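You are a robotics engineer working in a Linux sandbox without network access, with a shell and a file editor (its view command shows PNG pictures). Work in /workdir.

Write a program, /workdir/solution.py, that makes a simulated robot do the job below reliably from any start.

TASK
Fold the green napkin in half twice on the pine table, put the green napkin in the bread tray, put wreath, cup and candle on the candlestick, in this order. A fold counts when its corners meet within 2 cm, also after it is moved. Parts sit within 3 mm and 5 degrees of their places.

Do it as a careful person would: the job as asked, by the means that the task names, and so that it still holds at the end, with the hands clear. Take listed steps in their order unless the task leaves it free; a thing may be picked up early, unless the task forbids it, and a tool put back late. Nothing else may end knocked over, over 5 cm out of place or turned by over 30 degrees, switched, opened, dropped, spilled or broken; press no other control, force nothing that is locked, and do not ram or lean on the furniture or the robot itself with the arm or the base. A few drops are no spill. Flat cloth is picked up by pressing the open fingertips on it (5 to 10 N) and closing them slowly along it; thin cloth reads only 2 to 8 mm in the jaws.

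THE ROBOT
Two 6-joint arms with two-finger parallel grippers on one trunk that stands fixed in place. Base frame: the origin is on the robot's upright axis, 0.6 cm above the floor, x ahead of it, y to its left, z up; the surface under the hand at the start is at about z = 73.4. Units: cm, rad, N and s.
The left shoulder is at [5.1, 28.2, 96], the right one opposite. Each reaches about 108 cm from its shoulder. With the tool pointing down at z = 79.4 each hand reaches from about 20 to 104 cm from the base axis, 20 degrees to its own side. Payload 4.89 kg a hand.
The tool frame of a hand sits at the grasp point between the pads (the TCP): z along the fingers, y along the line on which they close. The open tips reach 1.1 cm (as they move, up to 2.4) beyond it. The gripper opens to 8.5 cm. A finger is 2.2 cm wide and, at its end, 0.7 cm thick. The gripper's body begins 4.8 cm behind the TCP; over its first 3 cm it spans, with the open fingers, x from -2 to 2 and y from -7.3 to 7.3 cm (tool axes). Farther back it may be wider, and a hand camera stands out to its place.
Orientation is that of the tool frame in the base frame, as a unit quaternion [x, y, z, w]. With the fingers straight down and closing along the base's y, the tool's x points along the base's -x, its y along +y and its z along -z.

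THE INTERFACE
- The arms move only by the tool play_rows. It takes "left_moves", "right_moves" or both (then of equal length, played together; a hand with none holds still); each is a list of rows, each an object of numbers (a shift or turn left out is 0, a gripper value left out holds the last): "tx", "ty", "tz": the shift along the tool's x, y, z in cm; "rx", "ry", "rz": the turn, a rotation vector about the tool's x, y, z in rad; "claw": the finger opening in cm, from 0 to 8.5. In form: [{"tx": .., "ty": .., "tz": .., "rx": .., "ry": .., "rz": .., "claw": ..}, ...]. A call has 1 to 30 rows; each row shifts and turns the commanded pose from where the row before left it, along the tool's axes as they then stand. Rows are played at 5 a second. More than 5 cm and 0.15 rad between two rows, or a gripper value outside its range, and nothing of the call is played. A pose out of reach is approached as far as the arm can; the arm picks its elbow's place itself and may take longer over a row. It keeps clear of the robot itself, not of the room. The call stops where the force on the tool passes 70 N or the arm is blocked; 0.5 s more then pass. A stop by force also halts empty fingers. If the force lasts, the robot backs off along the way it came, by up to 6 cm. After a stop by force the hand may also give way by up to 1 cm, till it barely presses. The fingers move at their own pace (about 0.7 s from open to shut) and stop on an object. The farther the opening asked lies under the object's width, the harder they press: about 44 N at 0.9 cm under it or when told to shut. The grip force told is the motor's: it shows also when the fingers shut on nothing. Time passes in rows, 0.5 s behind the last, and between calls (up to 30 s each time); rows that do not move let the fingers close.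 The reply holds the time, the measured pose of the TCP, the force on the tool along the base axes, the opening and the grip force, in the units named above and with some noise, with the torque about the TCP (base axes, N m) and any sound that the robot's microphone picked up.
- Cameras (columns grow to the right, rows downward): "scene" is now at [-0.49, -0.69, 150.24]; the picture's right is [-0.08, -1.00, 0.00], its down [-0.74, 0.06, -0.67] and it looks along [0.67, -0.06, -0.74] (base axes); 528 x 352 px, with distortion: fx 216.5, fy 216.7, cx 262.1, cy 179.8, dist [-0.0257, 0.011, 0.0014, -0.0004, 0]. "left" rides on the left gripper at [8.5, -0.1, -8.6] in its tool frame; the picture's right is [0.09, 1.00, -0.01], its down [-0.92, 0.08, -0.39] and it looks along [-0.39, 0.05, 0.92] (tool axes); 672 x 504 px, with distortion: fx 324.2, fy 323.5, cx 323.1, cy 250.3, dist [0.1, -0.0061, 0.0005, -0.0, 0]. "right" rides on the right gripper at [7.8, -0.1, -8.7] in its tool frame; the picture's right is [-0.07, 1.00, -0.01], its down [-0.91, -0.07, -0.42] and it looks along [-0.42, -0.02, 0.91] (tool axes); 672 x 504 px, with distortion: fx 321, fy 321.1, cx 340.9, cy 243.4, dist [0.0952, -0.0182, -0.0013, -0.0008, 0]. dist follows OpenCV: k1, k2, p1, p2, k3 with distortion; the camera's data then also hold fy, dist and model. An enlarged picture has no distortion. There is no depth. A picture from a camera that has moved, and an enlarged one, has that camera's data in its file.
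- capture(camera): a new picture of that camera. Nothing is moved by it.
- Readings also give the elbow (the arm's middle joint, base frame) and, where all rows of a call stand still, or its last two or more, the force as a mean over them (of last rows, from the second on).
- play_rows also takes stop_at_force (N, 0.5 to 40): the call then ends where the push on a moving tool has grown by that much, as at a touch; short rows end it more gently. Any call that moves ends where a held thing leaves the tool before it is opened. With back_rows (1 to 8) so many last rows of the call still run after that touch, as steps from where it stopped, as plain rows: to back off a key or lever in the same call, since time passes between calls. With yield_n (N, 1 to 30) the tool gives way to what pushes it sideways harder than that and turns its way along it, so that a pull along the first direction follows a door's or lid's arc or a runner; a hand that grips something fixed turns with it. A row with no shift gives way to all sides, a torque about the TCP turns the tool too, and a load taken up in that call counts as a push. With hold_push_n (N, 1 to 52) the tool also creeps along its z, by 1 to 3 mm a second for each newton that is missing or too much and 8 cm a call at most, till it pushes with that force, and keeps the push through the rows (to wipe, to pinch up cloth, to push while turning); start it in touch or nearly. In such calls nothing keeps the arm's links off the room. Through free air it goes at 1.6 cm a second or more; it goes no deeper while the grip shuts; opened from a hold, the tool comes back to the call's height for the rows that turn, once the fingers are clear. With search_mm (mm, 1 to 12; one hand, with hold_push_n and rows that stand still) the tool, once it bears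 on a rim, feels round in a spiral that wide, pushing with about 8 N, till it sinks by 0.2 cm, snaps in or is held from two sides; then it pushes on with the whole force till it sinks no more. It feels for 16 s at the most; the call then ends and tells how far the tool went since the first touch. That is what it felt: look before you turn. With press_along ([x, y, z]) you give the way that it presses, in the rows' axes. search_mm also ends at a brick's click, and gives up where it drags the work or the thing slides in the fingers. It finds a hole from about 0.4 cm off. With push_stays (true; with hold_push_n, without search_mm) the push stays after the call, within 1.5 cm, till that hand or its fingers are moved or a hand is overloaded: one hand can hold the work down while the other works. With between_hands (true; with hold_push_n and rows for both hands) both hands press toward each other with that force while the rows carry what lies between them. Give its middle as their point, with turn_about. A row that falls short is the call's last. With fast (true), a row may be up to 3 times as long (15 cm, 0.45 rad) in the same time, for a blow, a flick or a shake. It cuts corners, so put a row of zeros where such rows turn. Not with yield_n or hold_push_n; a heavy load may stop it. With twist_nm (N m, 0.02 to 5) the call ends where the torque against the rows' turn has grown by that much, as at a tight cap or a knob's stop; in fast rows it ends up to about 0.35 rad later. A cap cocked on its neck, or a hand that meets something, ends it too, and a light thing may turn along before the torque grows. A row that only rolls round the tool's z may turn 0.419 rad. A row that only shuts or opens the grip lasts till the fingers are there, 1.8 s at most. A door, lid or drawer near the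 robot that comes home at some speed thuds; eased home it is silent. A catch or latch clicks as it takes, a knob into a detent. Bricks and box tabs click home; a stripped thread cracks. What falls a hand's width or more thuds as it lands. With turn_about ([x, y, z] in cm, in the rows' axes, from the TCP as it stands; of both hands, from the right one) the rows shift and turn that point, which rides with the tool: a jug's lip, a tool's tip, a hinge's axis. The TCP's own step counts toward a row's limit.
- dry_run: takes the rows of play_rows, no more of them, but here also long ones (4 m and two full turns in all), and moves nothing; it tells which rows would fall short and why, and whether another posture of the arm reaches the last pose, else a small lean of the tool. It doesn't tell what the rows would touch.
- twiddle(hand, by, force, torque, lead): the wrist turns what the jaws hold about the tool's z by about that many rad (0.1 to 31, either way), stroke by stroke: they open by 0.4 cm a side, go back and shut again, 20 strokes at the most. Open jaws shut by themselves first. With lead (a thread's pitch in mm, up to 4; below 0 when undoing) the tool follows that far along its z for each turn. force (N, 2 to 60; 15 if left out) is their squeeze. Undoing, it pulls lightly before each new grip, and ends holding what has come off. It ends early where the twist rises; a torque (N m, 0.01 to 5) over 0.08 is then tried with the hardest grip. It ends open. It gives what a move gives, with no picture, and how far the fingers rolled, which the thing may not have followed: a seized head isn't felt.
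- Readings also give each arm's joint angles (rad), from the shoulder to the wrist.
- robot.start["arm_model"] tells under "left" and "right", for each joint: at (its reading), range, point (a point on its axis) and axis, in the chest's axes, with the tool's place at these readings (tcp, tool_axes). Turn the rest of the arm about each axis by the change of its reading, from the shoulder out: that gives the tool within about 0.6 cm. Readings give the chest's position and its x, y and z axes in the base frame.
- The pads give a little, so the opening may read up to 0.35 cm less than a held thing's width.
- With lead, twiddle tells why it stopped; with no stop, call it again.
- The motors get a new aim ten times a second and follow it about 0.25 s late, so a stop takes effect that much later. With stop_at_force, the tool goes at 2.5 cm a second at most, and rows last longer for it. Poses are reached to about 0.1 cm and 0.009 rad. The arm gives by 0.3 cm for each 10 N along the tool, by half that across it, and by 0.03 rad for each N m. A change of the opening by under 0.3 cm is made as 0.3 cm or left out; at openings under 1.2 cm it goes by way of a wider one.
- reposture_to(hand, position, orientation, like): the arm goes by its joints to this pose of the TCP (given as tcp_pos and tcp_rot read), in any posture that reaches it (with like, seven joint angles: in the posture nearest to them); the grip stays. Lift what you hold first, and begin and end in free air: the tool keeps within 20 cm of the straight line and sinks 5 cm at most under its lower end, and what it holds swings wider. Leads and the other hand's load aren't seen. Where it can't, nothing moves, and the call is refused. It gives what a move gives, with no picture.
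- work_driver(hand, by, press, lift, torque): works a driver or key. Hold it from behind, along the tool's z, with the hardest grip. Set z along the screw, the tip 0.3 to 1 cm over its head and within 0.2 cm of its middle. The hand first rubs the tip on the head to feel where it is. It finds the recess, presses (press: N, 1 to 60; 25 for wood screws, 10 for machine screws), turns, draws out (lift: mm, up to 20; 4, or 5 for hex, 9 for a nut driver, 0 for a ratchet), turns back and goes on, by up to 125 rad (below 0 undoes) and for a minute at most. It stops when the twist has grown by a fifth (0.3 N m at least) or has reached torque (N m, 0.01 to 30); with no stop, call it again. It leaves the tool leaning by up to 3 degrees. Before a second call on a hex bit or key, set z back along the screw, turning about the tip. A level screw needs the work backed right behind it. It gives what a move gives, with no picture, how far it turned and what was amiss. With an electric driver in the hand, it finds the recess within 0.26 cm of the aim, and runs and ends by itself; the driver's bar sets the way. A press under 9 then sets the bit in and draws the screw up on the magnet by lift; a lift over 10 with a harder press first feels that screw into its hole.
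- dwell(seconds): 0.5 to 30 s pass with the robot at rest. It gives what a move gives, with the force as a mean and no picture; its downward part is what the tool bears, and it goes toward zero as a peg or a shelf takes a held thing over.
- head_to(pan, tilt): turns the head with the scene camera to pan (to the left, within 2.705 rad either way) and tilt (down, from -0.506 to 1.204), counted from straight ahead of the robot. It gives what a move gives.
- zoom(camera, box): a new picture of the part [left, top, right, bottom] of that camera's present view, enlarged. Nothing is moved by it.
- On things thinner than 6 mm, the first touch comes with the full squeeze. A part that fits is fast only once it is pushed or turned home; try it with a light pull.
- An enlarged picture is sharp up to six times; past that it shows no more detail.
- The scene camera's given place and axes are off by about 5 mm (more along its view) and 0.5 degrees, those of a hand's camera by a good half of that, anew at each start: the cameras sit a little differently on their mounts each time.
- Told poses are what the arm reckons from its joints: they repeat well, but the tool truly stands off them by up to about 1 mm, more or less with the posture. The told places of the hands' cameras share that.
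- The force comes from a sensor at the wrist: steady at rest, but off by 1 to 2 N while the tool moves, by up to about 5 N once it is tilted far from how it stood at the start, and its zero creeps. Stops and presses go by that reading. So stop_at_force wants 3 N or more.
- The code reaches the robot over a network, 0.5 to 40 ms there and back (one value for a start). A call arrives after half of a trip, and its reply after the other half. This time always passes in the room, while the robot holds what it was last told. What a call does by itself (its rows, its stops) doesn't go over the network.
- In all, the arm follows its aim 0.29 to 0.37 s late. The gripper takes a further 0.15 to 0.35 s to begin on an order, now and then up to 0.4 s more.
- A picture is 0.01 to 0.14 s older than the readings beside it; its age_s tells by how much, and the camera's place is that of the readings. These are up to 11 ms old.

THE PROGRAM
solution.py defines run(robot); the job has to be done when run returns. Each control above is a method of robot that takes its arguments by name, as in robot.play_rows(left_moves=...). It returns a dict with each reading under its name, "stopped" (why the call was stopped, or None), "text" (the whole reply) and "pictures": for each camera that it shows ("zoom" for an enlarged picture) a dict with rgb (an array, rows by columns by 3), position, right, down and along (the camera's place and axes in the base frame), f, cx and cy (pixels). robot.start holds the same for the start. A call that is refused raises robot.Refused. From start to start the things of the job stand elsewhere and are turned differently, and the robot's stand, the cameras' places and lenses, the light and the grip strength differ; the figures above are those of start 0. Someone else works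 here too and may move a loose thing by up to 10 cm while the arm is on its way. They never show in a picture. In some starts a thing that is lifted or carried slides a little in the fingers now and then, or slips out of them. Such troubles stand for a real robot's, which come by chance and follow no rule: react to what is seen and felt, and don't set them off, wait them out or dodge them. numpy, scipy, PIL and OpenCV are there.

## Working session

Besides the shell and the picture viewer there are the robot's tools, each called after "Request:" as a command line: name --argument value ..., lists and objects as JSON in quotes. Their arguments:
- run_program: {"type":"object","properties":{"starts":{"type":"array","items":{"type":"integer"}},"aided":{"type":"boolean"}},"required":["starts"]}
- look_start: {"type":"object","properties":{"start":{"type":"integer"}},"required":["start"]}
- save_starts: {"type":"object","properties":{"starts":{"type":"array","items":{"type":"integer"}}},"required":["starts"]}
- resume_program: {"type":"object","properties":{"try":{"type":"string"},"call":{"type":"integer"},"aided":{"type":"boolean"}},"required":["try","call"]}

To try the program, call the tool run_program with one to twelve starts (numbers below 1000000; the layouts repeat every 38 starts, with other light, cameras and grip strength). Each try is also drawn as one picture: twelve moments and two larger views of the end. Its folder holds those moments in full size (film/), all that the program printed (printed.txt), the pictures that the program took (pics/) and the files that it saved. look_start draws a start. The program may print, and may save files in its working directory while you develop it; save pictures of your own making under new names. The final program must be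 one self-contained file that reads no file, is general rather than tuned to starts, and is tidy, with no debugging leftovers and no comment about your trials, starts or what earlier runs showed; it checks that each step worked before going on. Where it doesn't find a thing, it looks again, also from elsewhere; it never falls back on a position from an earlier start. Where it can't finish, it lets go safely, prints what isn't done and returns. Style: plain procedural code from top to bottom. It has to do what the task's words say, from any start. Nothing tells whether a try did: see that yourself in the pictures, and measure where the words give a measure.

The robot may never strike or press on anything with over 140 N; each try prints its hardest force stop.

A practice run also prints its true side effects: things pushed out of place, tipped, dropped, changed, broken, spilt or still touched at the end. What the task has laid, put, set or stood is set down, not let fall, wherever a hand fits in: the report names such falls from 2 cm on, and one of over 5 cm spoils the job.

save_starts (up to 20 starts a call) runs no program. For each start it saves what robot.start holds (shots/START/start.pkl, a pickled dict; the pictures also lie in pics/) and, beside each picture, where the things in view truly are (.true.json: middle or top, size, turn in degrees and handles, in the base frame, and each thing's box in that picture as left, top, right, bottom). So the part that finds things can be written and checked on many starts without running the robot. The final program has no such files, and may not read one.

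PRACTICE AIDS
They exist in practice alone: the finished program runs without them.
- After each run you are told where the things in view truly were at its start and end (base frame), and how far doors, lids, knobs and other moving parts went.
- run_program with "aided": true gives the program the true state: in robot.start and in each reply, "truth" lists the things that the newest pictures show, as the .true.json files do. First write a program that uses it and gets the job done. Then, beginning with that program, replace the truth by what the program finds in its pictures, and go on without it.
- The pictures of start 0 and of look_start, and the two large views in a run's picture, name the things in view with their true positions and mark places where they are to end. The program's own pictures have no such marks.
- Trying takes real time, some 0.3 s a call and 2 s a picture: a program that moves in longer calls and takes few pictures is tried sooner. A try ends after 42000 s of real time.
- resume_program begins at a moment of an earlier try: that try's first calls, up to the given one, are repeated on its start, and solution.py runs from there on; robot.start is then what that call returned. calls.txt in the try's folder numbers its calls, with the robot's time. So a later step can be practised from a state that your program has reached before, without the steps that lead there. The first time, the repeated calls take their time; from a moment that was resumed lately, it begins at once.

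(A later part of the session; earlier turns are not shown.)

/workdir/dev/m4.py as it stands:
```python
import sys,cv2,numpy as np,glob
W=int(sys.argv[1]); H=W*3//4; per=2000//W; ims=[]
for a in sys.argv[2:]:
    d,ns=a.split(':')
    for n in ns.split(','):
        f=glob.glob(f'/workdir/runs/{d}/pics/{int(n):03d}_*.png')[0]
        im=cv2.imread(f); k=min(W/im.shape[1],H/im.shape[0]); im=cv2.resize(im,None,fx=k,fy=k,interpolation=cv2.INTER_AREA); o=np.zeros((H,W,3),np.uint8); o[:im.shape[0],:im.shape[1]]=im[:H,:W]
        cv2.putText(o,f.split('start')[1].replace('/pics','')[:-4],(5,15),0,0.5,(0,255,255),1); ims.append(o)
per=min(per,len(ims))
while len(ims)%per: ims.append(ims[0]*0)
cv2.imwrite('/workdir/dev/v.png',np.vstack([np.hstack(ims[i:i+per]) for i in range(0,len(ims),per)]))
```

Request:
run_program --starts '[2007,2012,2013,2014,2015,2016,2017,2018,2019,2020,2021,2022]'

```text
start 2007: the program ran to its end; ended at 303 s after 316 calls; force stops 0; side effects: none; picture: runs/076_start2007/film.png
truly, at the start (base frame, cm): green napkin middle [62.3, -12.4, 74.9], its own corners [[43.2, 8.4, 74.9], [41.6, -31.6, 74.9], [81.5, -33.2, 74.9], [83.1, 6.8, 74.9]], 100% lying open; pine table top [68.2, -62.2, 74.9], turned 177.0 degrees; bread tray top [52.6, -47.8, 75.5], turned -94.0 degrees; brass candlestick middle [88.2, 3.2, 79.6], turned 4.0 degrees; leaf wreath middle [65.2, 27.2, 75.7], turned 22.0 degrees; drip cup middle [71.9, 14.6, 75.7], turned -99.0 degrees; red candle middle [46.5, 19.8, 76.2], turned -176.0 degrees; candle rest middle [46.5, 20.7, 75.4], turned -138.0 degrees; bread tray middle [52.6, -47.8, 76.1], turned -94.0 degrees
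truly, at the end (base frame, cm): green napkin middle [52.8, -47.0, 76.3], its own corners [[45.1, -38.2, 76.1], [45.2, -38.0, 75.6], [44.3, -37.8, 75.5], [44.7, -38.2, 76.1]], 24% lying open; pine table top [68.2, -62.2, 74.9], turned 177.0 degrees; bread tray top [52.6, -47.8, 75.5], turned -94.0 degrees; brass candlestick middle [88.2, 3.2, 79.6], turned 4.0 degrees; leaf wreath middle [88.3, 3.2, 76.6], turned 21.0 degrees; drip cup middle [88.2, 3.1, 82.6], turned -100.0 degrees; red candle middle [88.2, 3.2, 88.8], turned -63.0 degrees

start 2012: the program ran to its end; ended at 51 s after 50 calls; force stops 0; side effects: none; picture: runs/076_start2012/film.png
truly, at the start (base frame, cm): green napkin middle [69.2, 2.9, 74.3], its own corners [[50.1, 23.7, 74.3], [48.4, -16.3, 74.3], [88.3, -18.0, 74.3], [90.0, 22.0, 74.3]], 100% lying open; pine table top [76.6, -46.8, 74.2], turned 177.0 degrees; bread tray top [76.2, -32.4, 74.8], turned -92.0 degrees; brass candlestick middle [81.9, 39.5, 79.1], turned -111.0 degrees; leaf wreath middle [67.9, 39.0, 75.0], turned 23.0 degrees; drip cup middle [68.5, 29.6, 75.0], turned -82.0 degrees; red candle middle [54.9, 37.0, 75.6], turned -83.0 degrees; candle rest middle [54.8, 36.9, 74.8], turned -44.0 degrees; bread tray middle [76.2, -32.4, 75.5], turned -92.0 degrees
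truly, at the end (base frame, cm): green napkin middle [69.2, 2.9, 74.3], its own corners [[50.1, 23.7, 74.3], [48.4, -16.3, 74.3], [88.3, -18.0, 74.3], [90.0, 22.0, 74.3]], 100% lying open; pine table top [76.6, -46.8, 74.2], turned 177.0 degrees; bread tray top [76.2, -32.4, 74.8], turned -92.0 degrees; brass candlestick middle [81.9, 39.5, 79.1], turned -111.0 degrees; leaf wreath middle [67.9, 39.0, 75.0], turned 23.0 degrees; drip cup middle [68.5, 29.6, 75.0], turned -82.0 degrees; red candle middle [54.9, 37.0, 75.6], turned -83.0 degrees
truly, parts that move: door lever turns from 0 (shut) to 40 (open) degrees: -0 at the start, -0 to -0 on the way, -0 at the end
Stopped because the candlestick was not found. Not done: the first fold, the second fold, napkin in the tray, wreath on the candlestick, cup on the candlestick, candle in the candlestick.

start 2013: the program ran to its end; ended at 304 s after 309 calls; force stops 0; side effects: none; picture: runs/076_start2013/film.png
truly, at the start (base frame, cm): green napkin middle [63.1, -9.3, 74.4], its own corners [[44.0, 11.5, 74.4], [42.2, -28.4, 74.4], [82.2, -30.2, 74.4], [84.0, 9.7, 74.4]], 100% lying open; pine table top [64.2, -60.6, 74.4], turned 179.0 degrees; bread tray top [52.5, -44.7, 75.0], turned -92.0 degrees; brass candlestick middle [88.1, 16.0, 79.2], turned -121.0 degrees; leaf wreath middle [51.5, 23.4, 75.2], turned -16.0 degrees; drip cup middle [71.6, 17.8, 75.2], turned 165.0 degrees; red candle middle [38.2, 23.4, 75.7], turned -111.0 degrees; candle rest middle [38.2, 23.4, 74.9], turned -160.0 degrees; bread tray middle [52.5, -44.7, 75.7], turned -92.0 degrees
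truly, at the end (base frame, cm): green napkin middle [52.6, -44.3, 75.6], its own corners [[44.6, -35.8, 75.9], [44.5, -35.4, 75.8], [44.2, -35.4, 75.6], [44.1, -35.7, 75.9]], 24% lying open; pine table top [64.2, -60.6, 74.4], turned 179.0 degrees; bread tray top [52.5, -44.7, 75.0], turned -92.0 degrees; brass candlestick middle [88.1, 16.0, 79.2], turned -121.0 degrees; leaf wreath middle [88.1, 16.0, 76.1], turned -16.0 degrees; drip cup middle [88.2, 16.0, 82.3], turned 165.0 degrees; red candle middle [88.1, 16.0, 88.8], turned -53.0 degrees
truly, parts that move: door lever turns from 0 (shut) to 40 (open) degrees: -0 at the start, -0 to -0 on the way, -0 at the end

start 2014: the program ran to its end; ended at 312 s after 321 calls; force stops 0; side effects: none; picture: runs/076_start2014/film.png
truly, at the start (base frame, cm): green napkin middle [70.9, -5.0, 73.5], its own corners [[51.1, 15.1, 73.5], [50.8, -24.9, 73.5], [90.8, -25.2, 73.5], [91.1, 14.8, 73.5]], 100% lying open; pine table top [77.3, -55.2, 73.4], turned 177.0 degrees; bread tray top [60.7, -39.4, 74.1], turned -92.0 degrees; brass candlestick middle [90.9, 24.1, 78.3], turned -118.0 degrees; leaf wreath middle [70.6, 32.0, 74.2], turned -85.0 degrees; drip cup middle [74.2, 22.1, 74.2], turned -80.0 degrees; red candle middle [57.7, 27.0, 74.9], turned 93.0 degrees; bread tray middle [60.7, -39.4, 74.8], turned -92.0 degrees; candle rest middle [57.6, 27.4, 74.0], turned -82.0 degrees
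truly, at the end (base frame, cm): green napkin middle [60.4, -39.3, 74.7], its own corners [[52.5, -30.9, 75.3], [52.5, -30.0, 75.4], [52.3, -29.8, 75.5], [52.0, -30.7, 75.4]], 25% lying open; pine table top [77.3, -55.2, 73.4], turned 177.0 degrees; bread tray top [60.7, -39.4, 74.1], turned -92.0 degrees; brass candlestick middle [91.0, 24.1, 78.3], turned -118.0 degrees; leaf wreath middle [90.9, 24.0, 75.2], turned -85.0 degrees; drip cup middle [91.0, 24.1, 81.5], turned -79.0 degrees; red candle middle [90.9, 24.1, 87.9], turned -55.0 degrees
truly, parts that move: door lever turns from 0 (shut) to 40 (open) degrees: -0 at the start, -0 to -0 on the way, -0 at the end

start 2015: the program ran to its end; ended at 309 s after 328 calls; force stops 0; side effects: none; picture: runs/076_start2015/film.png
truly, at the start (base frame, cm): green napkin middle [61.0, -8.6, 73.7], its own corners [[42.1, 12.4, 73.7], [39.9, -27.5, 73.7], [79.9, -29.7, 73.7], [82.1, 10.2, 73.7]], 100% lying open; pine table top [70.7, -58.0, 73.7], turned -179.0 degrees; bread tray top [61.1, -45.1, 74.3], turned -93.0 degrees; brass candlestick middle [86.4, 24.8, 78.4], turned 29.0 degrees; leaf wreath middle [55.1, 27.6, 74.5], turned 87.0 degrees; drip cup middle [59.6, 18.5, 74.5], turned -94.0 degrees; red candle middle [43.2, 25.6, 75.0], turned -42.0 degrees; candle rest middle [42.6, 25.4, 74.2], turned -63.0 degrees; bread tray middle [61.1, -45.1, 74.9], turned -93.0 degrees
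truly, at the end (base frame, cm): green napkin middle [60.9, -44.5, 74.8], its own corners [[53.7, -35.4, 74.7], [53.6, -35.1, 74.6], [53.5, -35.1, 74.6], [53.3, -35.5, 74.7]], 24% lying open; pine table top [70.7, -58.0, 73.7], turned -179.0 degrees; bread tray top [61.1, -45.1, 74.3], turned -93.0 degrees; brass candlestick middle [86.4, 24.8, 78.4], turned 29.0 degrees; leaf wreath middle [86.5, 24.7, 75.4], turned 86.0 degrees; drip cup middle [86.4, 24.7, 81.5], turned -94.0 degrees; red candle middle [86.3, 24.8, 87.7], turned -44.0 degrees
truly, parts that move: door lever turns from 0 (shut) to 40 (open) degrees: -0 at the start, -0 to -0 on the way, -0 at the end

start 2016: the program ran to its end; ended at 388 s after 326 calls; force stops 0; side effects: none; picture: runs/076_start2016/film.png
truly, at the start (base frame, cm): green napkin middle [56.6, -6.2, 74.6], its own corners [[37.3, 14.5, 74.6], [35.9, -25.5, 74.6], [75.9, -26.9, 74.6], [77.3, 13.1, 74.6]], 100% lying open; pine table top [68.8, -56.2, 74.6], turned 180.0 degrees; bread tray top [60.9, -41.1, 75.2], turned -98.0 degrees; brass candlestick middle [78.9, 25.1, 79.4], turned 0.0 degrees; leaf wreath middle [50.9, 29.5, 75.3], turned 59.0 degrees; drip cup middle [65.1, 21.8, 75.3], turned -69.0 degrees; red candle middle [40.9, 24.0, 76.0], turned 95.0 degrees; bread tray middle [60.9, -41.1, 75.9], turned -98.0 degrees; candle rest middle [40.9, 24.4, 75.1], turned -85.0 degrees
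truly, at the end (base frame, cm): green napkin middle [60.7, -42.4, 75.7], its own corners [[54.1, -32.5, 76.3], [54.3, -32.7, 76.3], [53.9, -32.5, 76.2], [54.0, -32.5, 76.3]], 25% lying open; pine table top [68.8, -56.2, 74.6], turned 180.0 degrees; bread tray top [61.1, -42.9, 75.2], turned -97.0 degrees; brass candlestick middle [78.9, 25.1, 79.4], turned 0.0 degrees; leaf wreath middle [79.0, 25.2, 76.3], turned 58.0 degrees; drip cup middle [79.0, 25.1, 82.5], turned -68.0 degrees; red candle middle [78.9, 25.1, 88.8], turned -52.0 degrees
truly, parts that move: door lever turns from 0 (shut) to 40 (open) degrees: -0 at the start, -0 to -0 on the way, -0 at the end

start 2017: the program ran to its end; ended at 308 s after 307 calls; force stops 0; side effects: none; picture: runs/076_start2017/film.png
truly, at the start (base frame, cm): green napkin middle [63.4, -2.4, 73.5], its own corners [[45.8, 19.7, 73.5], [41.2, -20.0, 73.5], [81.0, -24.6, 73.5], [85.6, 15.2, 73.5]], 100% lying open; pine table top [67.5, -54.2, 73.5], turned 173.0 degrees; bread tray top [57.4, -39.8, 74.1], turned -91.0 degrees; brass candlestick middle [83.8, 23.2, 78.4], turned 4.0 degrees; leaf wreath middle [59.1, 29.4, 74.3], turned -88.0 degrees; drip cup middle [71.7, 23.6, 74.3], turned -130.0 degrees; red candle middle [49.2, 32.5, 74.9], turned 88.0 degrees; bread tray middle [57.4, -39.8, 74.8], turned -91.0 degrees; candle rest middle [49.2, 32.9, 74.0], turned -92.0 degrees
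truly, at the end (base frame, cm): green napkin middle [56.8, -39.3, 74.6], its own corners [[48.9, -30.7, 75.1], [49.3, -30.1, 75.0], [48.7, -30.0, 74.2], [48.6, -30.6, 75.2]], 25% lying open; pine table top [67.5, -54.2, 73.5], turned 173.0 degrees; bread tray top [57.4, -39.8, 74.1], turned -91.0 degrees; brass candlestick middle [83.8, 23.2, 78.4], turned 4.0 degrees; leaf wreath middle [83.9, 23.2, 75.3], turned -87.0 degrees; drip cup middle [83.8, 23.1, 81.5], turned -130.0 degrees; red candle middle [83.8, 23.2, 87.9], turned -52.0 degrees

start 2018: the program ran to its end; ended at 419 s after 342 calls; force stops 0; side effects: none; picture: runs/076_start2018/film.png
truly, at the start (base frame, cm): green napkin middle [62.1, -0.1, 73.4], its own corners [[42.8, 20.6, 73.4], [41.4, -19.4, 73.4], [81.4, -20.8, 73.4], [82.8, 19.2, 73.4]], 100% lying open; pine table top [72.6, -49.7, 73.4], turned -178.0 degrees; bread tray top [61.0, -36.7, 74.0], turned -81.0 degrees; brass candlestick middle [83.7, 31.4, 78.3], turned 25.0 degrees; leaf wreath middle [59.7, 28.1, 74.2], turned 120.0 degrees; drip cup middle [70.2, 39.7, 74.2], turned -25.0 degrees; red candle middle [45.3, 30.3, 74.8], turned 101.0 degrees; candle rest middle [45.3, 30.7, 73.9], turned -79.0 degrees
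truly, at the end (base frame, cm): green napkin middle [61.0, -38.0, 74.8], its own corners [[52.1, -30.9, 75.0], [53.1, -30.0, 74.7], [51.1, -30.6, 74.0], [51.6, -30.9, 75.0]], 24% lying open; pine table top [72.6, -49.7, 73.4], turned -178.0 degrees; bread tray top [61.2, -38.3, 74.0], turned -82.0 degrees; brass candlestick middle [83.7, 31.3, 78.3], turned 24.0 degrees; leaf wreath middle [83.7, 31.3, 75.2], turned 120.0 degrees; drip cup middle [83.8, 31.3, 81.5], turned -25.0 degrees; red candle middle [83.8, 31.3, 88.0], turned -51.0 degrees
truly, parts that move: door lever turns from 0 (shut) to 40 (open) degrees: -0 at the start, -0 to -0 on the way, -0 at the end

start 2019: the program ran to its end; ended at 297 s after 299 calls; force stops 0; side effects: none; picture: runs/076_start2019/film.png
truly, at the start (base frame, cm): green napkin middle [53.4, 5.3, 74.1], its own corners [[33.2, 25.2, 74.1], [33.5, -14.8, 74.1], [73.5, -14.6, 74.1], [73.2, 25.4, 74.1]], 100% lying open; pine table top [69.6, -44.9, 74.0], turned -177.0 degrees; bread tray top [63.2, -34.2, 74.7], turned -88.0 degrees; brass candlestick middle [73.4, 36.5, 78.9], turned 168.0 degrees; leaf wreath middle [48.5, 41.3, 74.8], turned 44.0 degrees; drip cup middle [62.8, 29.7, 74.8], turned -91.0 degrees; red candle middle [39.3, 36.7, 75.3], turned -172.0 degrees; candle rest middle [38.7, 35.7, 74.6], turned -53.0 degrees; bread tray middle [63.2, -34.2, 75.3], turned -88.0 degrees
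truly, at the end (base frame, cm): green napkin middle [62.8, -33.5, 75.5], its own corners [[55.0, -25.2, 75.5], [54.9, -25.3, 75.5], [54.7, -24.9, 75.5], [54.5, -25.5, 75.6]], 24% lying open; pine table top [69.6, -44.9, 74.0], turned -177.0 degrees; bread tray top [63.2, -34.2, 74.7], turned -88.0 degrees; brass candlestick middle [73.4, 36.5, 78.9], turned 168.0 degrees; leaf wreath middle [73.6, 36.6, 75.8], turned 44.0 degrees; drip cup middle [73.4, 36.5, 81.9], turned -87.0 degrees; red candle middle [73.4, 36.5, 88.3], turned -59.0 degrees
truly, parts that move: door lever turns from 0 (shut) to 40 (open) degrees: -0 at the start, -0 to -0 on the way, -0 at the end

start 2020: the program ran to its end; ended at 403 s after 354 calls; force stops 0; side effects: none; picture: runs/076_start2020/film.png
truly, at the start (base frame, cm): green napkin middle [60.6, -7.3, 73.0], its own corners [[38.7, 10.6, 73.0], [42.6, -29.2, 73.0], [82.4, -25.3, 73.0], [78.5, 14.6, 73.0]], 100% lying open; pine table top [75.7, -55.2, 73.0], turned -176.0 degrees; bread tray top [57.3, -42.1, 73.6], turned -84.0 degrees; brass candlestick middle [73.0, 27.8, 78.0], turned -36.0 degrees; leaf wreath middle [53.9, 27.6, 73.8], turned -117.0 degrees; drip cup middle [52.2, 18.4, 73.8], turned 0.0 degrees; red candle middle [43.9, 23.0, 74.5], turned 23.0 degrees; candle rest middle [43.6, 23.8, 73.6], turned -67.0 degrees; bread tray middle [57.3, -42.1, 74.2], turned -84.0 degrees
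truly, at the end (base frame, cm): green napkin middle [57.5, -43.3, 74.2], its own corners [[48.3, -35.0, 74.0], [48.4, -35.3, 73.6], [48.2, -35.2, 73.6], [48.1, -35.1, 74.0]], 24% lying open; pine table top [75.7, -55.2, 73.0], turned -176.0 degrees; bread tray top [57.6, -43.8, 73.6], turned -84.0 degrees; brass candlestick middle [73.0, 27.8, 78.0], turned -36.0 degrees; leaf wreath middle [73.1, 28.0, 74.8], turned -117.0 degrees; drip cup middle [73.1, 27.9, 81.2], turned 0.0 degrees; red candle middle [73.0, 27.8, 87.8], turned -46.0 degrees

start 2021: the program ran to its end; ended at 405 s after 357 calls; force stops 0; side effects: none; picture: runs/076_start2021/film.png
truly, at the start (base frame, cm): green napkin middle [69.4, 1.1, 73.8], its own corners [[50.2, 21.9, 73.8], [48.6, -18.1, 73.8], [88.6, -19.6, 73.8], [90.1, 20.4, 73.8]], 100% lying open; pine table top [78.8, -48.8, 73.8], turned 177.0 degrees; bread tray top [64.5, -33.3, 74.3], turned -92.0 degrees; brass candlestick middle [87.5, 32.9, 78.6], turned 81.0 degrees; leaf wreath middle [70.1, 36.6, 74.5], turned -77.0 degrees; drip cup middle [65.9, 27.5, 74.5], turned -22.0 degrees; red candle middle [55.2, 32.1, 75.1], turned -169.0 degrees; candle rest middle [55.8, 31.6, 74.3], turned -26.0 degrees; bread tray middle [64.5, -33.3, 75.0], turned -92.0 degrees
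truly, at the end (base frame, cm): green napkin middle [62.2, -35.1, 75.0], its own corners [[55.7, -25.7, 76.1], [54.8, -25.9, 76.0], [54.1, -26.3, 75.9], [55.0, -26.2, 76.3]], 25% lying open; pine table top [78.8, -48.8, 73.8], turned 177.0 degrees; bread tray top [63.8, -35.1, 74.3], turned -92.0 degrees; brass candlestick middle [87.5, 32.9, 78.6], turned 81.0 degrees; leaf wreath middle [87.4, 32.9, 75.5], turned -76.0 degrees; drip cup middle [87.6, 32.9, 81.6], turned -22.0 degrees; red candle middle [87.5, 32.9, 88.0], turned -60.0 degrees
truly, parts that move: door lever turns from 0 (shut) to 40 (open) degrees: -0 at the start, -0 to -0 on the way, -0 at the end

start 2022: the program ran to its end; ended at 305 s after 318 calls; force stops 0; side effects: none; picture: runs/076_start2022/film.png
truly, at the start (base frame, cm): green napkin middle [60.2, -3.7, 73.1], its own corners [[40.8, 16.9, 73.1], [39.6, -23.1, 73.1], [79.6, -24.3, 73.1], [80.8, 15.7, 73.1]], 100% lying open; pine table top [63.8, -54.5, 73.1], turned 178.0 degrees; bread tray top [46.1, -41.5, 73.6], turned -92.0 degrees; brass candlestick middle [71.4, 28.1, 77.9], turned 180.0 degrees; leaf wreath middle [52.5, 34.1, 73.8], turned 159.0 degrees; drip cup middle [50.6, 20.5, 73.8], turned -99.0 degrees; red candle middle [36.8, 28.1, 74.5], turned 99.0 degrees; candle rest middle [36.7, 28.5, 73.6], turned -81.0 degrees; bread tray middle [46.1, -41.5, 74.2], turned -92.0 degrees
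truly, at the end (base frame, cm): green napkin middle [46.7, -42.8, 74.1], its own corners [[39.0, -33.7, 73.7], [38.7, -33.8, 73.7], [38.2, -33.6, 73.7], [38.1, -34.2, 73.7]], 24% lying open; pine table top [63.8, -54.5, 73.1], turned 178.0 degrees; bread tray top [46.1, -41.5, 73.6], turned -92.0 degrees; brass candlestick middle [71.4, 28.1, 77.9], turned 180.0 degrees; leaf wreath middle [71.5, 28.1, 74.8], turned 159.0 degrees; drip cup middle [71.5, 28.1, 81.0], turned -98.0 degrees; red candle middle [71.4, 28.1, 87.3], turned -52.0 degrees
truly, parts that move: door lever turns from 0 (shut) to 40 (open) degrees: -0 at the start, -0 to -0 on the way, -0 at the end
```

```bash
cd /workdir; ls runs/076_start2012/pics/*.png | xargs -n1 basename | tr '\n' ' '; echo; cat dev/src/40_cloth.py
```

```text
000_left.png 000_right.png 000_scene.png 002_scene.png 003_left.png 004_right.png 006_scene.png 007_zoom.png 009_left.png 010_right.png 012_left.png 013_right.png 016_left.png 017_right.png 019_left.png 020_right.png 022_left.png 023_right.png 030_scene.png 031_zoom.png 032_scene.png 033_zoom.png 034_left.png 036_scene.png 037_zoom.png 038_scene.png 039_zoom.png 041_left.png 043_scene.png 044_zoom.png 046_left.png 048_left.png 051_left.png 054_right.png 


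# ---------------------------------------------------------------- sliding the napkin

def pin_hem(job, contact, axes):
    """Presses the left fingers on the cloth, as near to the tray as they come down beside its rim."""
    for inset in (1.2, 1.7, 2.2, 2.7, 4):
        move(job, {"left": tips_at(contact + [0, inset, 3.5], axes)}, step=1.2, claw=0)
        if not shift(job, ["left"], -2.8 * UP, step=0.3, stop_at_force=3):
            break
    play(job, {"left": [{}] * 4}, hold_push_n=18, push_stays=True, press_along=(-UP @ axes).tolist())
    print("  pin", inset, pose(job, "left")[0] + 2.46 * axes[:, 2] - contact)  #DBG


def free_napkin(job):
    """Where the tray touches the napkin, the hem may be caught in it. Then holds the hem down and eases the tray off."""
    tray = search(job, "tray", TRAY_VIEWS, find_tray)
    hem = np.linspace(*job.napkin[1:3], 81)[3:-3]
    print("  tray gap", outside(hem, tray).min(), hem[outside(hem, tray).argmin()])  #DBG
    if outside(hem, tray).min() > 0.3:
        return
    contact = at_height(hem[outside(hem, tray).argmin()], 0)
    axes, centre = turn_z(tray_heading(tray)), at_height(tray.mean(axis=0), 1.1)
    wall = np.sign((contact - centre) @ axes[:, 0]) * (side_lengths(tray)[0] / 2 - 1)
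    grips = {"left": tips_at(contact + [0, 1.2, 0], turn_x(-0.25) @ DOWN),
             "right": tips_at(centre + axes @ [wall, -3, 0], axes @ turn_z(np.pi / 2) @ DOWN)}
    if not in_reach(job, {hand: [grip] for hand, grip in grips.items()}):
        print("  ENDED no reach")  #DBG
        return
    hover(job, grips)
    unloaded = job.now["right_wrist_force"][1]
    move(job, {"right": grips["right"]}, step=1, stop_at_force=6)
    pin_hem(job, contact, grips["left"][1])
    napkin_truth(job, "  pull pinned")  #DBG
    set_claw(job, "right", 0)
    napkin_truth(job, "  pull shut", job.now["right_wrist_force"])  #DBG
    place, axes = pose(job, "right")
    for pull in np.arange(0.15, 3.5, 0.15):   # slowly, since a hard pull leaves pleats in the cloth
        move(job, {"right": (place - [0, pull, 0], axes)}, step=0.05)
        strain = job.now["right_wrist_force"][1] - unloaded
        job.now = job.robot.dwell(seconds=10)
        napkin_truth(job, "  pull", job.now["left_wrist_force"], job.now["right_wrist_force"], unloaded)  #DBG
        if pull > 0.7 and strain < 2.5:
            break
    look(job, "left")  #DBG
    shift(job, ["right"], np.array([0, -1, 0]), step=0.1)
    napkin_truth(job, "  pull end", job.now["right_wrist_force"])  #DBG
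    set_claw(job, "right", 4)
    shift(job, HANDS, 3 * UP, step=1)


def look_round(job):
    """Notes where the candlestick stands, and maps how far each place is from the nearest thing beside the napkin."""
    job.socket = at_height(search(job, STICK.name, [None, *PART_VIEWS], find_round_thing, STICK), 2 * STICK.radius)
    park(job)
    points, _, masks = table_map(job, look_at_table(job), 0.8)
    free = masks["bare"] | (outside(points, job.napkin) < 1) & ~masks["dark"] | (points[..., 0] < 1)
    taken = ndimage.binary_opening(~free, iterations=2)
    job.room = (ndimage.distance_transform_edt(~taken) - ndimage.distance_transform_edt(taken)) * PITCH


def plan_slide(job, turn, forward):
    """Shifts for the steps of a turn about the napkin's middle that keep it off the things round it."""
    centre = job.napkin.mean(axis=0)
    count = int(np.ceil(max(abs(turn) / 0.057, abs(forward) / 0.9, 4)))
    hem = np.vstack([np.linspace(*side, 20) for side in sides(job.napkin)])
    detours, steps = grid(np.zeros(3), 10, 0.5), grid(np.zeros(3), 1, 0.5)
    effort = 0.5 * (steps ** 2).sum(axis=2)
    costs = [1e6 * np.any(detours, axis=2)]
    for share in np.arange(1, count + 1) / count:
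        points = moved(hem, centre, turn * share, [forward * share, 0, 0]) + detours[:, :, None]
        room = read_map(job, job.room, points).min(axis=2)
        crowding = np.maximum(2.5 - room, 0) ** 2 + np.maximum(-3 - points[..., 0].min(axis=2), 0) ** 2
        costs.append(ndimage.grey_erosion(costs[-1], structure=-effort, mode="nearest") + crowding)
    aside = 0.02 * (centre[1] + detours[..., 1]) ** 2   # both hands reach best straight ahead
    way = [detours.reshape(-1, 3)[np.argmin(costs[-1] + aside + 1e6 * np.abs(detours[..., 0]))]]
    for cost in costs[-2::-1]:
        step = detours - way[0]
        total = cost + 0.5 * (step ** 2).sum(axis=2) + 1e6 * (np.abs(step).max(axis=2) > 1)
        way.insert(0, detours.reshape(-1, 3)[np.argmin(total)])
    way = np.array(way)
    way[1:-1] = (way[:-2] + way[1:-1] + way[2:]) / 3
    print("  plan", turn, forward, way[count // 3, :2], way[-1, :2], costs[-1][20].min())  #DBG
    return [(turn * k / count, detour + [forward * k / count, 0, 0]) for k, detour in enumerate(way)]


def near_hem(corners):
    """The middle of the side that is to go over the table's edge, and the heading from there into the cloth."""
    return (corners[0] + corners[1]) / 2, heading_of(corners[3] - corners[0])


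def near_corner(corners):
    """The corner that is to go over the table's edge, and the heading from there into the cloth."""
    return corners[0], heading_of(sum((corners[k] - corners[0]) / np.linalg.norm(corners[k] - corners[0]) for k in (1, 3)))


def hover(job, presses):
    """Brings the half-open hands over the places where they are to press."""
    rise(job, presses)
    for z in (CLEAR - 2, 7):
        move(job, {hand: (place + z * UP, axes) for hand, (place, axes) in presses.items()}, claw=6)


def riding_on_napkin(job, poses, way, z=0):
    """The paths of hands that go along with the sliding napkin, raised by z."""
    centre = job.napkin.mean(axis=0)
    return {hand: [(moved(place, centre, angle, by + z * UP), turn_z(angle) @ axes) for angle, by in way]
            for hand, (place, axes) in poses.items()}


def slide(job, presses, way):
    """Presses the fingertips lightly on the napkin, and turns and shifts it on the table."""
    move(job, presses, step=1.2, claw=6)
    paths = riding_on_napkin(job, {hand: pose(job, hand) for hand in presses}, way)
    follow(job, paths, hold_push_n=4.5)
    reached = np.argmin([np.linalg.norm(place - pose(job, "right")[0]) for place, _ in paths["right"]])
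    job.napkin = moved(job.napkin, job.napkin.mean(axis=0), *way[reached])
    shift(job, presses, 7 * UP, step=3)


def slide_to_edge(job, leading_part, overhang, choices):
    """Slides the napkin till a part of it sticks out over the table's edge.

    Each choice gives the hands' spots on the cloth as a place (x, y) and a yaw, counted from that part.
    """
    slides = 0
    for _ in range(10):
        find_napkin(job)
        napkin_truth(job, "~slide", job.napkin[:, :2].round(1), job.dbg)  #DBG
        anchor, heading = leading_part(job.napkin)
        front = job.napkin[job.napkin[:, 0] < anchor[0] + 5, 0]
        if np.abs(front + overhang).max() < 0.3 + 0.15 * slides and abs(heading) < 0.1:
            napkin_truth(job, "at edge", slides)  #DBG
            return
        way = plan_slide(job, -heading, -moved(anchor, job.napkin.mean(axis=0), -heading, 0)[0] - overhang - 0.2)
        for spots in choices:
            presses = {hand: tips_at(at_height(anchor, 0.3) + turn_z(heading) @ [x, y, 0], turn_z(heading + yaw) @ DOWN, 6)
                       for hand, (x, y, yaw) in spots.items()}
            if in_reach(job, riding_on_napkin(job, presses, way[::len(way) // 8 + 1], 7)):
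                break
        print("  spots", spots)  #DBG
        if any(np.linalg.norm(pose(job, hand)[0] - presses[hand][0] - 7 * UP) > 2 for hand in presses):
            hover(job, presses)
        else:
            slide(job, presses, way)
            slides += 1
    raise RuntimeError("the napkin could not be brought to the table's edge")


# ---------------------------------------------------------------- folding

def jaws_at(hand, point, tilt, skew=0.0, opening=0.0, heading=0.0):
    """The tool pose that has the jaws across a hem, with the near fingertip at a point (the far one if opening < 0).

    Tilt leans the fingers along the heading; skew leans them outward, which lifts the camera at the outer side.
    """
    frame = turn_z(heading) @ turn_y(-tilt)
    axes = frame @ turn_x(SIDE[hand] * skew) @ turn_z(-SIDE[hand] * np.pi / 2) @ DOWN
    return tips_at(point + frame @ [opening / 2, 0, 0.9 * abs(np.sin(skew))], axes, abs(opening))


def scoop(job, grips, overhang):
    """Brings one finger of each hand up under the cloth that sticks out over the edge, and shuts the other on it."""
    def at(x, z, opening):
        return {hand: jaws_at(hand, np.array([x, grip.y, z]), 0.65, grip.skew, opening) for hand, grip in grips.items()}

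    move(job, at(-overhang - 1.4, 6, 8), claw=8)
    move(job, at(-overhang - 1.4, -overhang - 0.7, 8), step=2.5)
    move(job, at(-0.6, -overhang - 0.7, 8), step=1)
    move(job, at(-0.6, 0.5, 8), step=0.7)
    openings = [7, 6, 5, 4, 3, 2, 0, 0, 0, 0]
    follow(job, {hand: [at(0.2 - 0.1 * opening, 0.5, opening)[hand] for opening in openings] for hand in grips}, openings)


def holds_cloth(job, hands):
    return all(0.05 < gap(job, hand) < 1 for hand in hands)


def on_hem(left_end, right_end, inset):
    """The point of a hem that lies this far from its left end, or from its right end if the inset is negative."""
    return (left_end if inset > 0 else right_end) + inset * along(heading_of(right_end - left_end))


def choose_grip(job, hand, inset, least_skew):
    """Where a hand takes the near hem, and leans that keep the whole fold in reach and clear of the candlestick."""
    x, y, _ = on_hem(*job.napkin[:2], inset)
    leans = [(skew, tilt) for skew in least_skew + np.arange(0, 0.75, 0.1) for tilt in np.arange(-0.7, 0.05, 0.1)]
    for skew, tilt in sorted(leans, key=sum):
        way = [(-3.6, 6, 0.65, 8), (-3.6, -2.9, 0.65, 8), (0, 16, 0.3, 0), (22, 7, tilt, 0), (26, 1, tilt, 0),
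               (30, 1, tilt, 0), (34.5, 2, tilt, 0), (33.5, 8, tilt / 2, 0)]
        poses = [jaws_at(hand, np.array([ahead, y, z]), lean, skew, opening) for ahead, z, lean, opening in way]
        if clear_of_stick(job, poses) and in_reach(job, {hand: poses}):
            print("  grip", hand, y, -x, skew, tilt)  #DBG
            return SimpleNamespace(y=y, depth=-x, inset=inset, skew=skew, tilt=tilt)
    raise RuntimeError("the napkin's hem is out of the hands' reach")


def take_hem(job, insets, least_skew):
    """Takes the near hem with both hands."""
    rise(job, HANDS)
    move(job, {hand: jaws_at(hand, np.array([4, job.napkin[:2, 1].mean() + 18 * SIDE[hand], 13]), 0.3) for hand in HANDS})
    grips = {hand: choose_grip(job, hand, inset, least_skew) for hand, inset in zip(HANDS, insets)}
    scoop(job, grips, 2)
    napkin_truth(job, "~closed", gap(job, "left"), gap(job, "right"))  #DBG
    return grips


def hem_to(job, grips, x, z):
    move(job, {hand: jaws_at(hand, np.array([x, grip.y, z]), 0.3, grip.skew) for hand, grip in grips.items()}, step=1.5)


def lay_back(job, grips):
    """Lays the hem down again, lets go, and draws the whole napkin back onto the table."""
    hem_to(job, grips, max(job.napkin[0, 0] + 2, -7), 1)
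    play(job, {hand: [{"claw": 3}, {}, {}] for hand in HANDS})
    shift(job, HANDS, np.array([-3, 0, 5]), step=1)
    for _ in range(3):
        park(job)
        find_napkin(job)
        napkin_truth(job, "drawn back", job.napkin[:, :2].round(1), job.dbg)  #DBG
        if job.napkin[:, 0].min() > 2:
            return
        presses = {"right": tips_at(at_height([0.1, 0.1, 0.4, 0.4] @ job.napkin, 0.3), DOWN, 6)}
        hover(job, presses)
        slide(job, presses, plan_slide(job, -near_hem(job.napkin)[1], 4 - job.napkin[:, 0].min()))


def over_hem(hand, grip, lower, x, z, tilt=1.0, opening=0.0):
    """The pose that holds the upper hem x past the far hem of the lower half, with a share of the grip's tilt."""
    point = at_height(on_hem(lower[3], lower[2], grip.inset), z) + (x - grip.depth - 0.1) * along(near_hem(lower)[1])
    return jaws_at(hand, point, tilt * grip.tilt, grip.skew, -opening)


def carry_hem(job, grips, lower, way, claw=None):
    follow(job, {hand: [over_hem(hand, grip, lower, *point) for point in way] for hand, grip in grips.items()}, claw)


def hem_miss(job, grips, far_hem):
    """By how much the hands' cameras see the lower hem ahead of the upper one, which reaches up into the fingers."""
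    misses = []
    for hand, grip in grips.items():
        place, axes = pose(job, hand)
        ahead = hem_points(job, look(job, hand), *far_hem, 3.5) - place - tip_reach(0) * axes[:, 2]
        ahead = ahead[np.abs(ahead[:, 1]) < 8, 0]
        if len(ahead):
            misses.append(np.median(ahead) - grip.depth - 0.45)
        print("  hem ahead", hand, len(ahead), misses[-1] if len(ahead) else None)  #DBG
    return np.mean(misses) if misses else 0.0


def meet_hems(job, grips, lower, aim):
    """Carries the hem over in an arc, then draws it on as long as that closes the gap. Returns its last place and miss."""
    arc = [(aim + 8.75 * (share + np.sin(share * np.pi / 2) - 2), 1.1 + 7.95 * (1 - share + np.cos(share * np.pi / 2)),
            min(1.5 * share, 1)) for share in np.arange(21) / 20]
    move(job, {hand: over_hem(hand, grip, lower, *arc[0]) for hand, grip in grips.items()}, step=1.5)
    carry_hem(job, grips, lower, arc[1:])
    miss = np.inf
    for draws_left in (3, 2, 1, 0):
        upper = lower + aim * along(near_hem(lower)[1])
        before, miss = miss, hem_miss(job, grips, upper[2:])
        napkin_truth(job, "~laid", aim)  #DBG
        if not 0.3 < miss < before - 0.05 or not draws_left or aim > 4:
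            return upper, miss
        way = np.linspace(aim, aim + min(miss, 1.5), 4)
        carry_hem(job, grips, lower, [(x, 1.1) for x in way[1:]])
        aim = way[-1]


def let_go_of_hem(job, grips, upper):
    """Draws the fingers out from between the layers and pats the corners flat."""
    stroke = [(0, 1.1), (0, 1.1), (0, 1.1), (0.5, 1.1), (1.2, 1.1), (2, 1.1), (3, 1.3), (4, 2.1), (4.5, 4)]
    carry_hem(job, grips, upper, [(0, 1.1, 1, 0.75)] + [(x, z, 1, 1.5) for x, z in stroke], 1.5)
    fold_truth(job)  #DBG
    for grip in grips.values():
        grip.inset -= np.sign(grip.inset)
    carry_hem(job, grips, upper, [(x, 4.5) for x in (3.5, 2, 1, 0.5)], 0)
    move(job, {hand: over_hem(hand, grip, upper, 1.2, 0) for hand, grip in grips.items()}, step=0.4, stop_at_force=4)
    move(job, {hand: over_hem(hand, grip, upper, 1.2, 8, 0.5) for hand, grip in grips.items()}, step=2)


def lay_over(job, grips):
    """Lays the held hem on the far one and lets go. False if a hand has lost it."""
    if not holds_cloth(job, HANDS):
        return False
    job.napkin = job.napkin - [9, 0, 0]   # lifting the hem draws the rest along
    aim = 0.0
    aim = V.get("aim", aim)  #DBG
    for attempt in range(3):
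        for x, z in [(20, 14), (7, 17), (0, 16)] if attempt else [(0, 16)]:
            hem_to(job, grips, x, z)
        lower = track_outline(job, (job.napkin + job.napkin[[3, 2, 2, 3]]) / 2, from_x=14)
        napkin_truth(job, "~lifted", lower is not None and lower[2:, :2].round(1), job.dbg)  #DBG
        if V.pop("drop", 0): set_claw(job, "right", 3); play(job, {"right": [{"tz": -2}] * 2}); set_claw(job, "right", 0)  #DBG
        if lower is None or not holds_cloth(job, HANDS):
            return False
        upper, miss = meet_hems(job, grips, lower, aim)
        if abs(miss) < 1.35 and holds_cloth(job, HANDS):
            break
        aim += 0.6 * miss
    let_go_of_hem(job, grips, upper)
    job.napkin = upper
    return True


def fold(job, spots, insets, least_skew):
    """Folds the napkin in half, its first side onto the opposite one. Then its left side counts as the first."""
    half = side_lengths(job.napkin) / [1, 2, 1, 2]
    for _ in range(3):
        look_round(job)
        slide_to_edge(job, near_hem, 2, spots)
        grips = take_hem(job, insets, least_skew)
        if lay_over(job, grips):
            break
        lay_back(job, grips)
    park(job)
    find_napkin(job)
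    fold_truth(job, side_lengths(job.napkin) - half)  #DBG
    if np.any(side_lengths(job.napkin) - half > [2.2, 1.4, 2.2, 1.4]):
        raise RuntimeError("the napkin's corners do not meet")
    job.napkin = np.roll(job.napkin, 1, axis=0)


def fold_first(job):
    V.update(V1)  #DBG
    free_napkin(job)
    fold(job, [{"left": (6.5, 14, -1), "right": (6.5, -14, 1)}], insets=(2, -2), least_skew=0)


def fold_second(job):
    V.update(V2)  #DBG
    spots = [{"left": (7, 3, 0.5), "right": (far, 3, 2.07)} for far in (33, 30, 27, 24, 22)]
    fold(job, spots, insets=(2.5, 15.7), least_skew=-0.15)


# ---------------------------------------------------------------- the tray

def tray_has_moved(job, tray):
    """Whether bare table shows where the tray stood."""
    points, _, masks = table_map(job, look_at_table(job), 1.5)
    print("  bare in tray", (ndimage.binary_opening(masks["bare"], iterations=2) & (outside(points, tray) < -1.5)).sum() * PITCH ** 2)  #DBG
    return (ndimage.binary_opening(masks["bare"], iterations=2) & (outside(points, tray) < -1.5)).sum() * PITCH ** 2 > 25


def napkin_in_tray(job, tray):
    """Whether a square of cloth lies within the tray's rim."""
    cloth = find_patch(job, look_at_table(job), "cloth", NAPKIN_WIDTH / 2, NAPKIN_WIDTH / 2, 1.5)
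    print("  in tray", cloth is not None and (outside(cloth, tray).round(1), side_lengths(cloth)[:2].round(1)))  #DBG
    return cloth is not None and outside(cloth, tray).max() < 0.5


def tray_heading(tray):
    return wrap(heading_of(tray[1] - tray[0]), np.pi / 2)


def over_tray(tray, x, z, tilt, opening=0.0):
    """The right hand's pose over the tray's diagonal, which runs from its near left to its far right corner."""
    heading = tray_heading(tray) - np.pi / 4
    return jaws_at("right", at_height(tray.mean(axis=0), z) + x * along(heading), tilt, 0, opening, heading)


def lay_in_tray(job, tray):
    """Lets the hanging napkin down in the tray's far corner, draws it out along the diagonal and lets go.

    The fingers end in line with the cloth, since a kink at their tips would make the corners stand apart.
    """
    x, z, tilt = -8.7, 4.6, 1.08
    for _ in range(4):
        move(job, {"right": over_tray(tray, 15, 30, 0.1)}, step=2.5)
        if not holds_cloth(job, ["right"]):
            return
        seen = find_tray(job, look_at_table(job))
        if seen is not None:
            tray = seen
        check(job, "tray", tray.mean(axis=0), seen is not None, side_lengths(tray)[:2])  #DBG
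        for point in [(15, 30, 0.1), (15, 26, 0.1), (-5, 6, 0.9), (x + 1.9, z, tilt)]:
            move(job, {"right": over_tray(tray, *point)}, step=1.5)
        across = along(tray_heading(tray) + np.pi / 4)   # swaying this way settles the layers on each other
        for ahead, aside in [(1.6, 2.5), (1.3, -2.5), (1, 2.5), (0.7, -2.5), (0.4, 1), (0, 0)]:
            move(job, {"right": over_tray(tray + aside * across, x + ahead, z, tilt)}, step=1.5)
        if not tray_has_moved(job, tray):
            break
    napkin_truth(job, "~laid")  #DBG
    stroke = [(0, 0), (0, 0), (0.5, 0), (1.2, 0), (2, 0), (3, 0.4), (4, 1.5), (5, 4)]
    way = [(x, z, tilt, 0.7)] + [(x - back, z + up, tilt, 1.5) for back, up in stroke]
    follow(job, {"right": [over_tray(tray, *point) for point in way]}, 1.5)
    fold_truth(job)  #DBG
    rise(job, ["right"])


def put_in_tray(job):
    """Carries the folded napkin by its four corners, so that they stay together."""
    for _ in range(4):
        tray = search(job, "tray", TRAY_VIEWS, find_tray)
        park(job)
        if napkin_in_tray(job, tray):
            look(job, "scene", tray); fold_truth(job); check(job, "napkin", tc(job, "tray") if fresh(job) else 0 * UP)  #DBG
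            job.napkin = tray
            return
        look_round(job)
        slide_to_edge(job, near_corner, 3, [{"right": (9.5, 0, np.pi / 2)}])
        y = job.napkin[0, 1]
        scoop(job, {"right": SimpleNamespace(y=y, skew=0)}, 3)
        napkin_truth(job, "closed", gap(job, "right"))  #DBG
        if holds_cloth(job, ["right"]):
            move(job, {"right": jaws_at("right", np.array([8, y, 30]), 0.2)}, step=2)
            lay_in_tray(job, tray)
    raise RuntimeError("the napkin does not lie in the tray")
```

```bash
cd /workdir/dev; python3 m4.py 660 '076_start2012:33,37,41,46,48,51'
```

```text
(no output)
```

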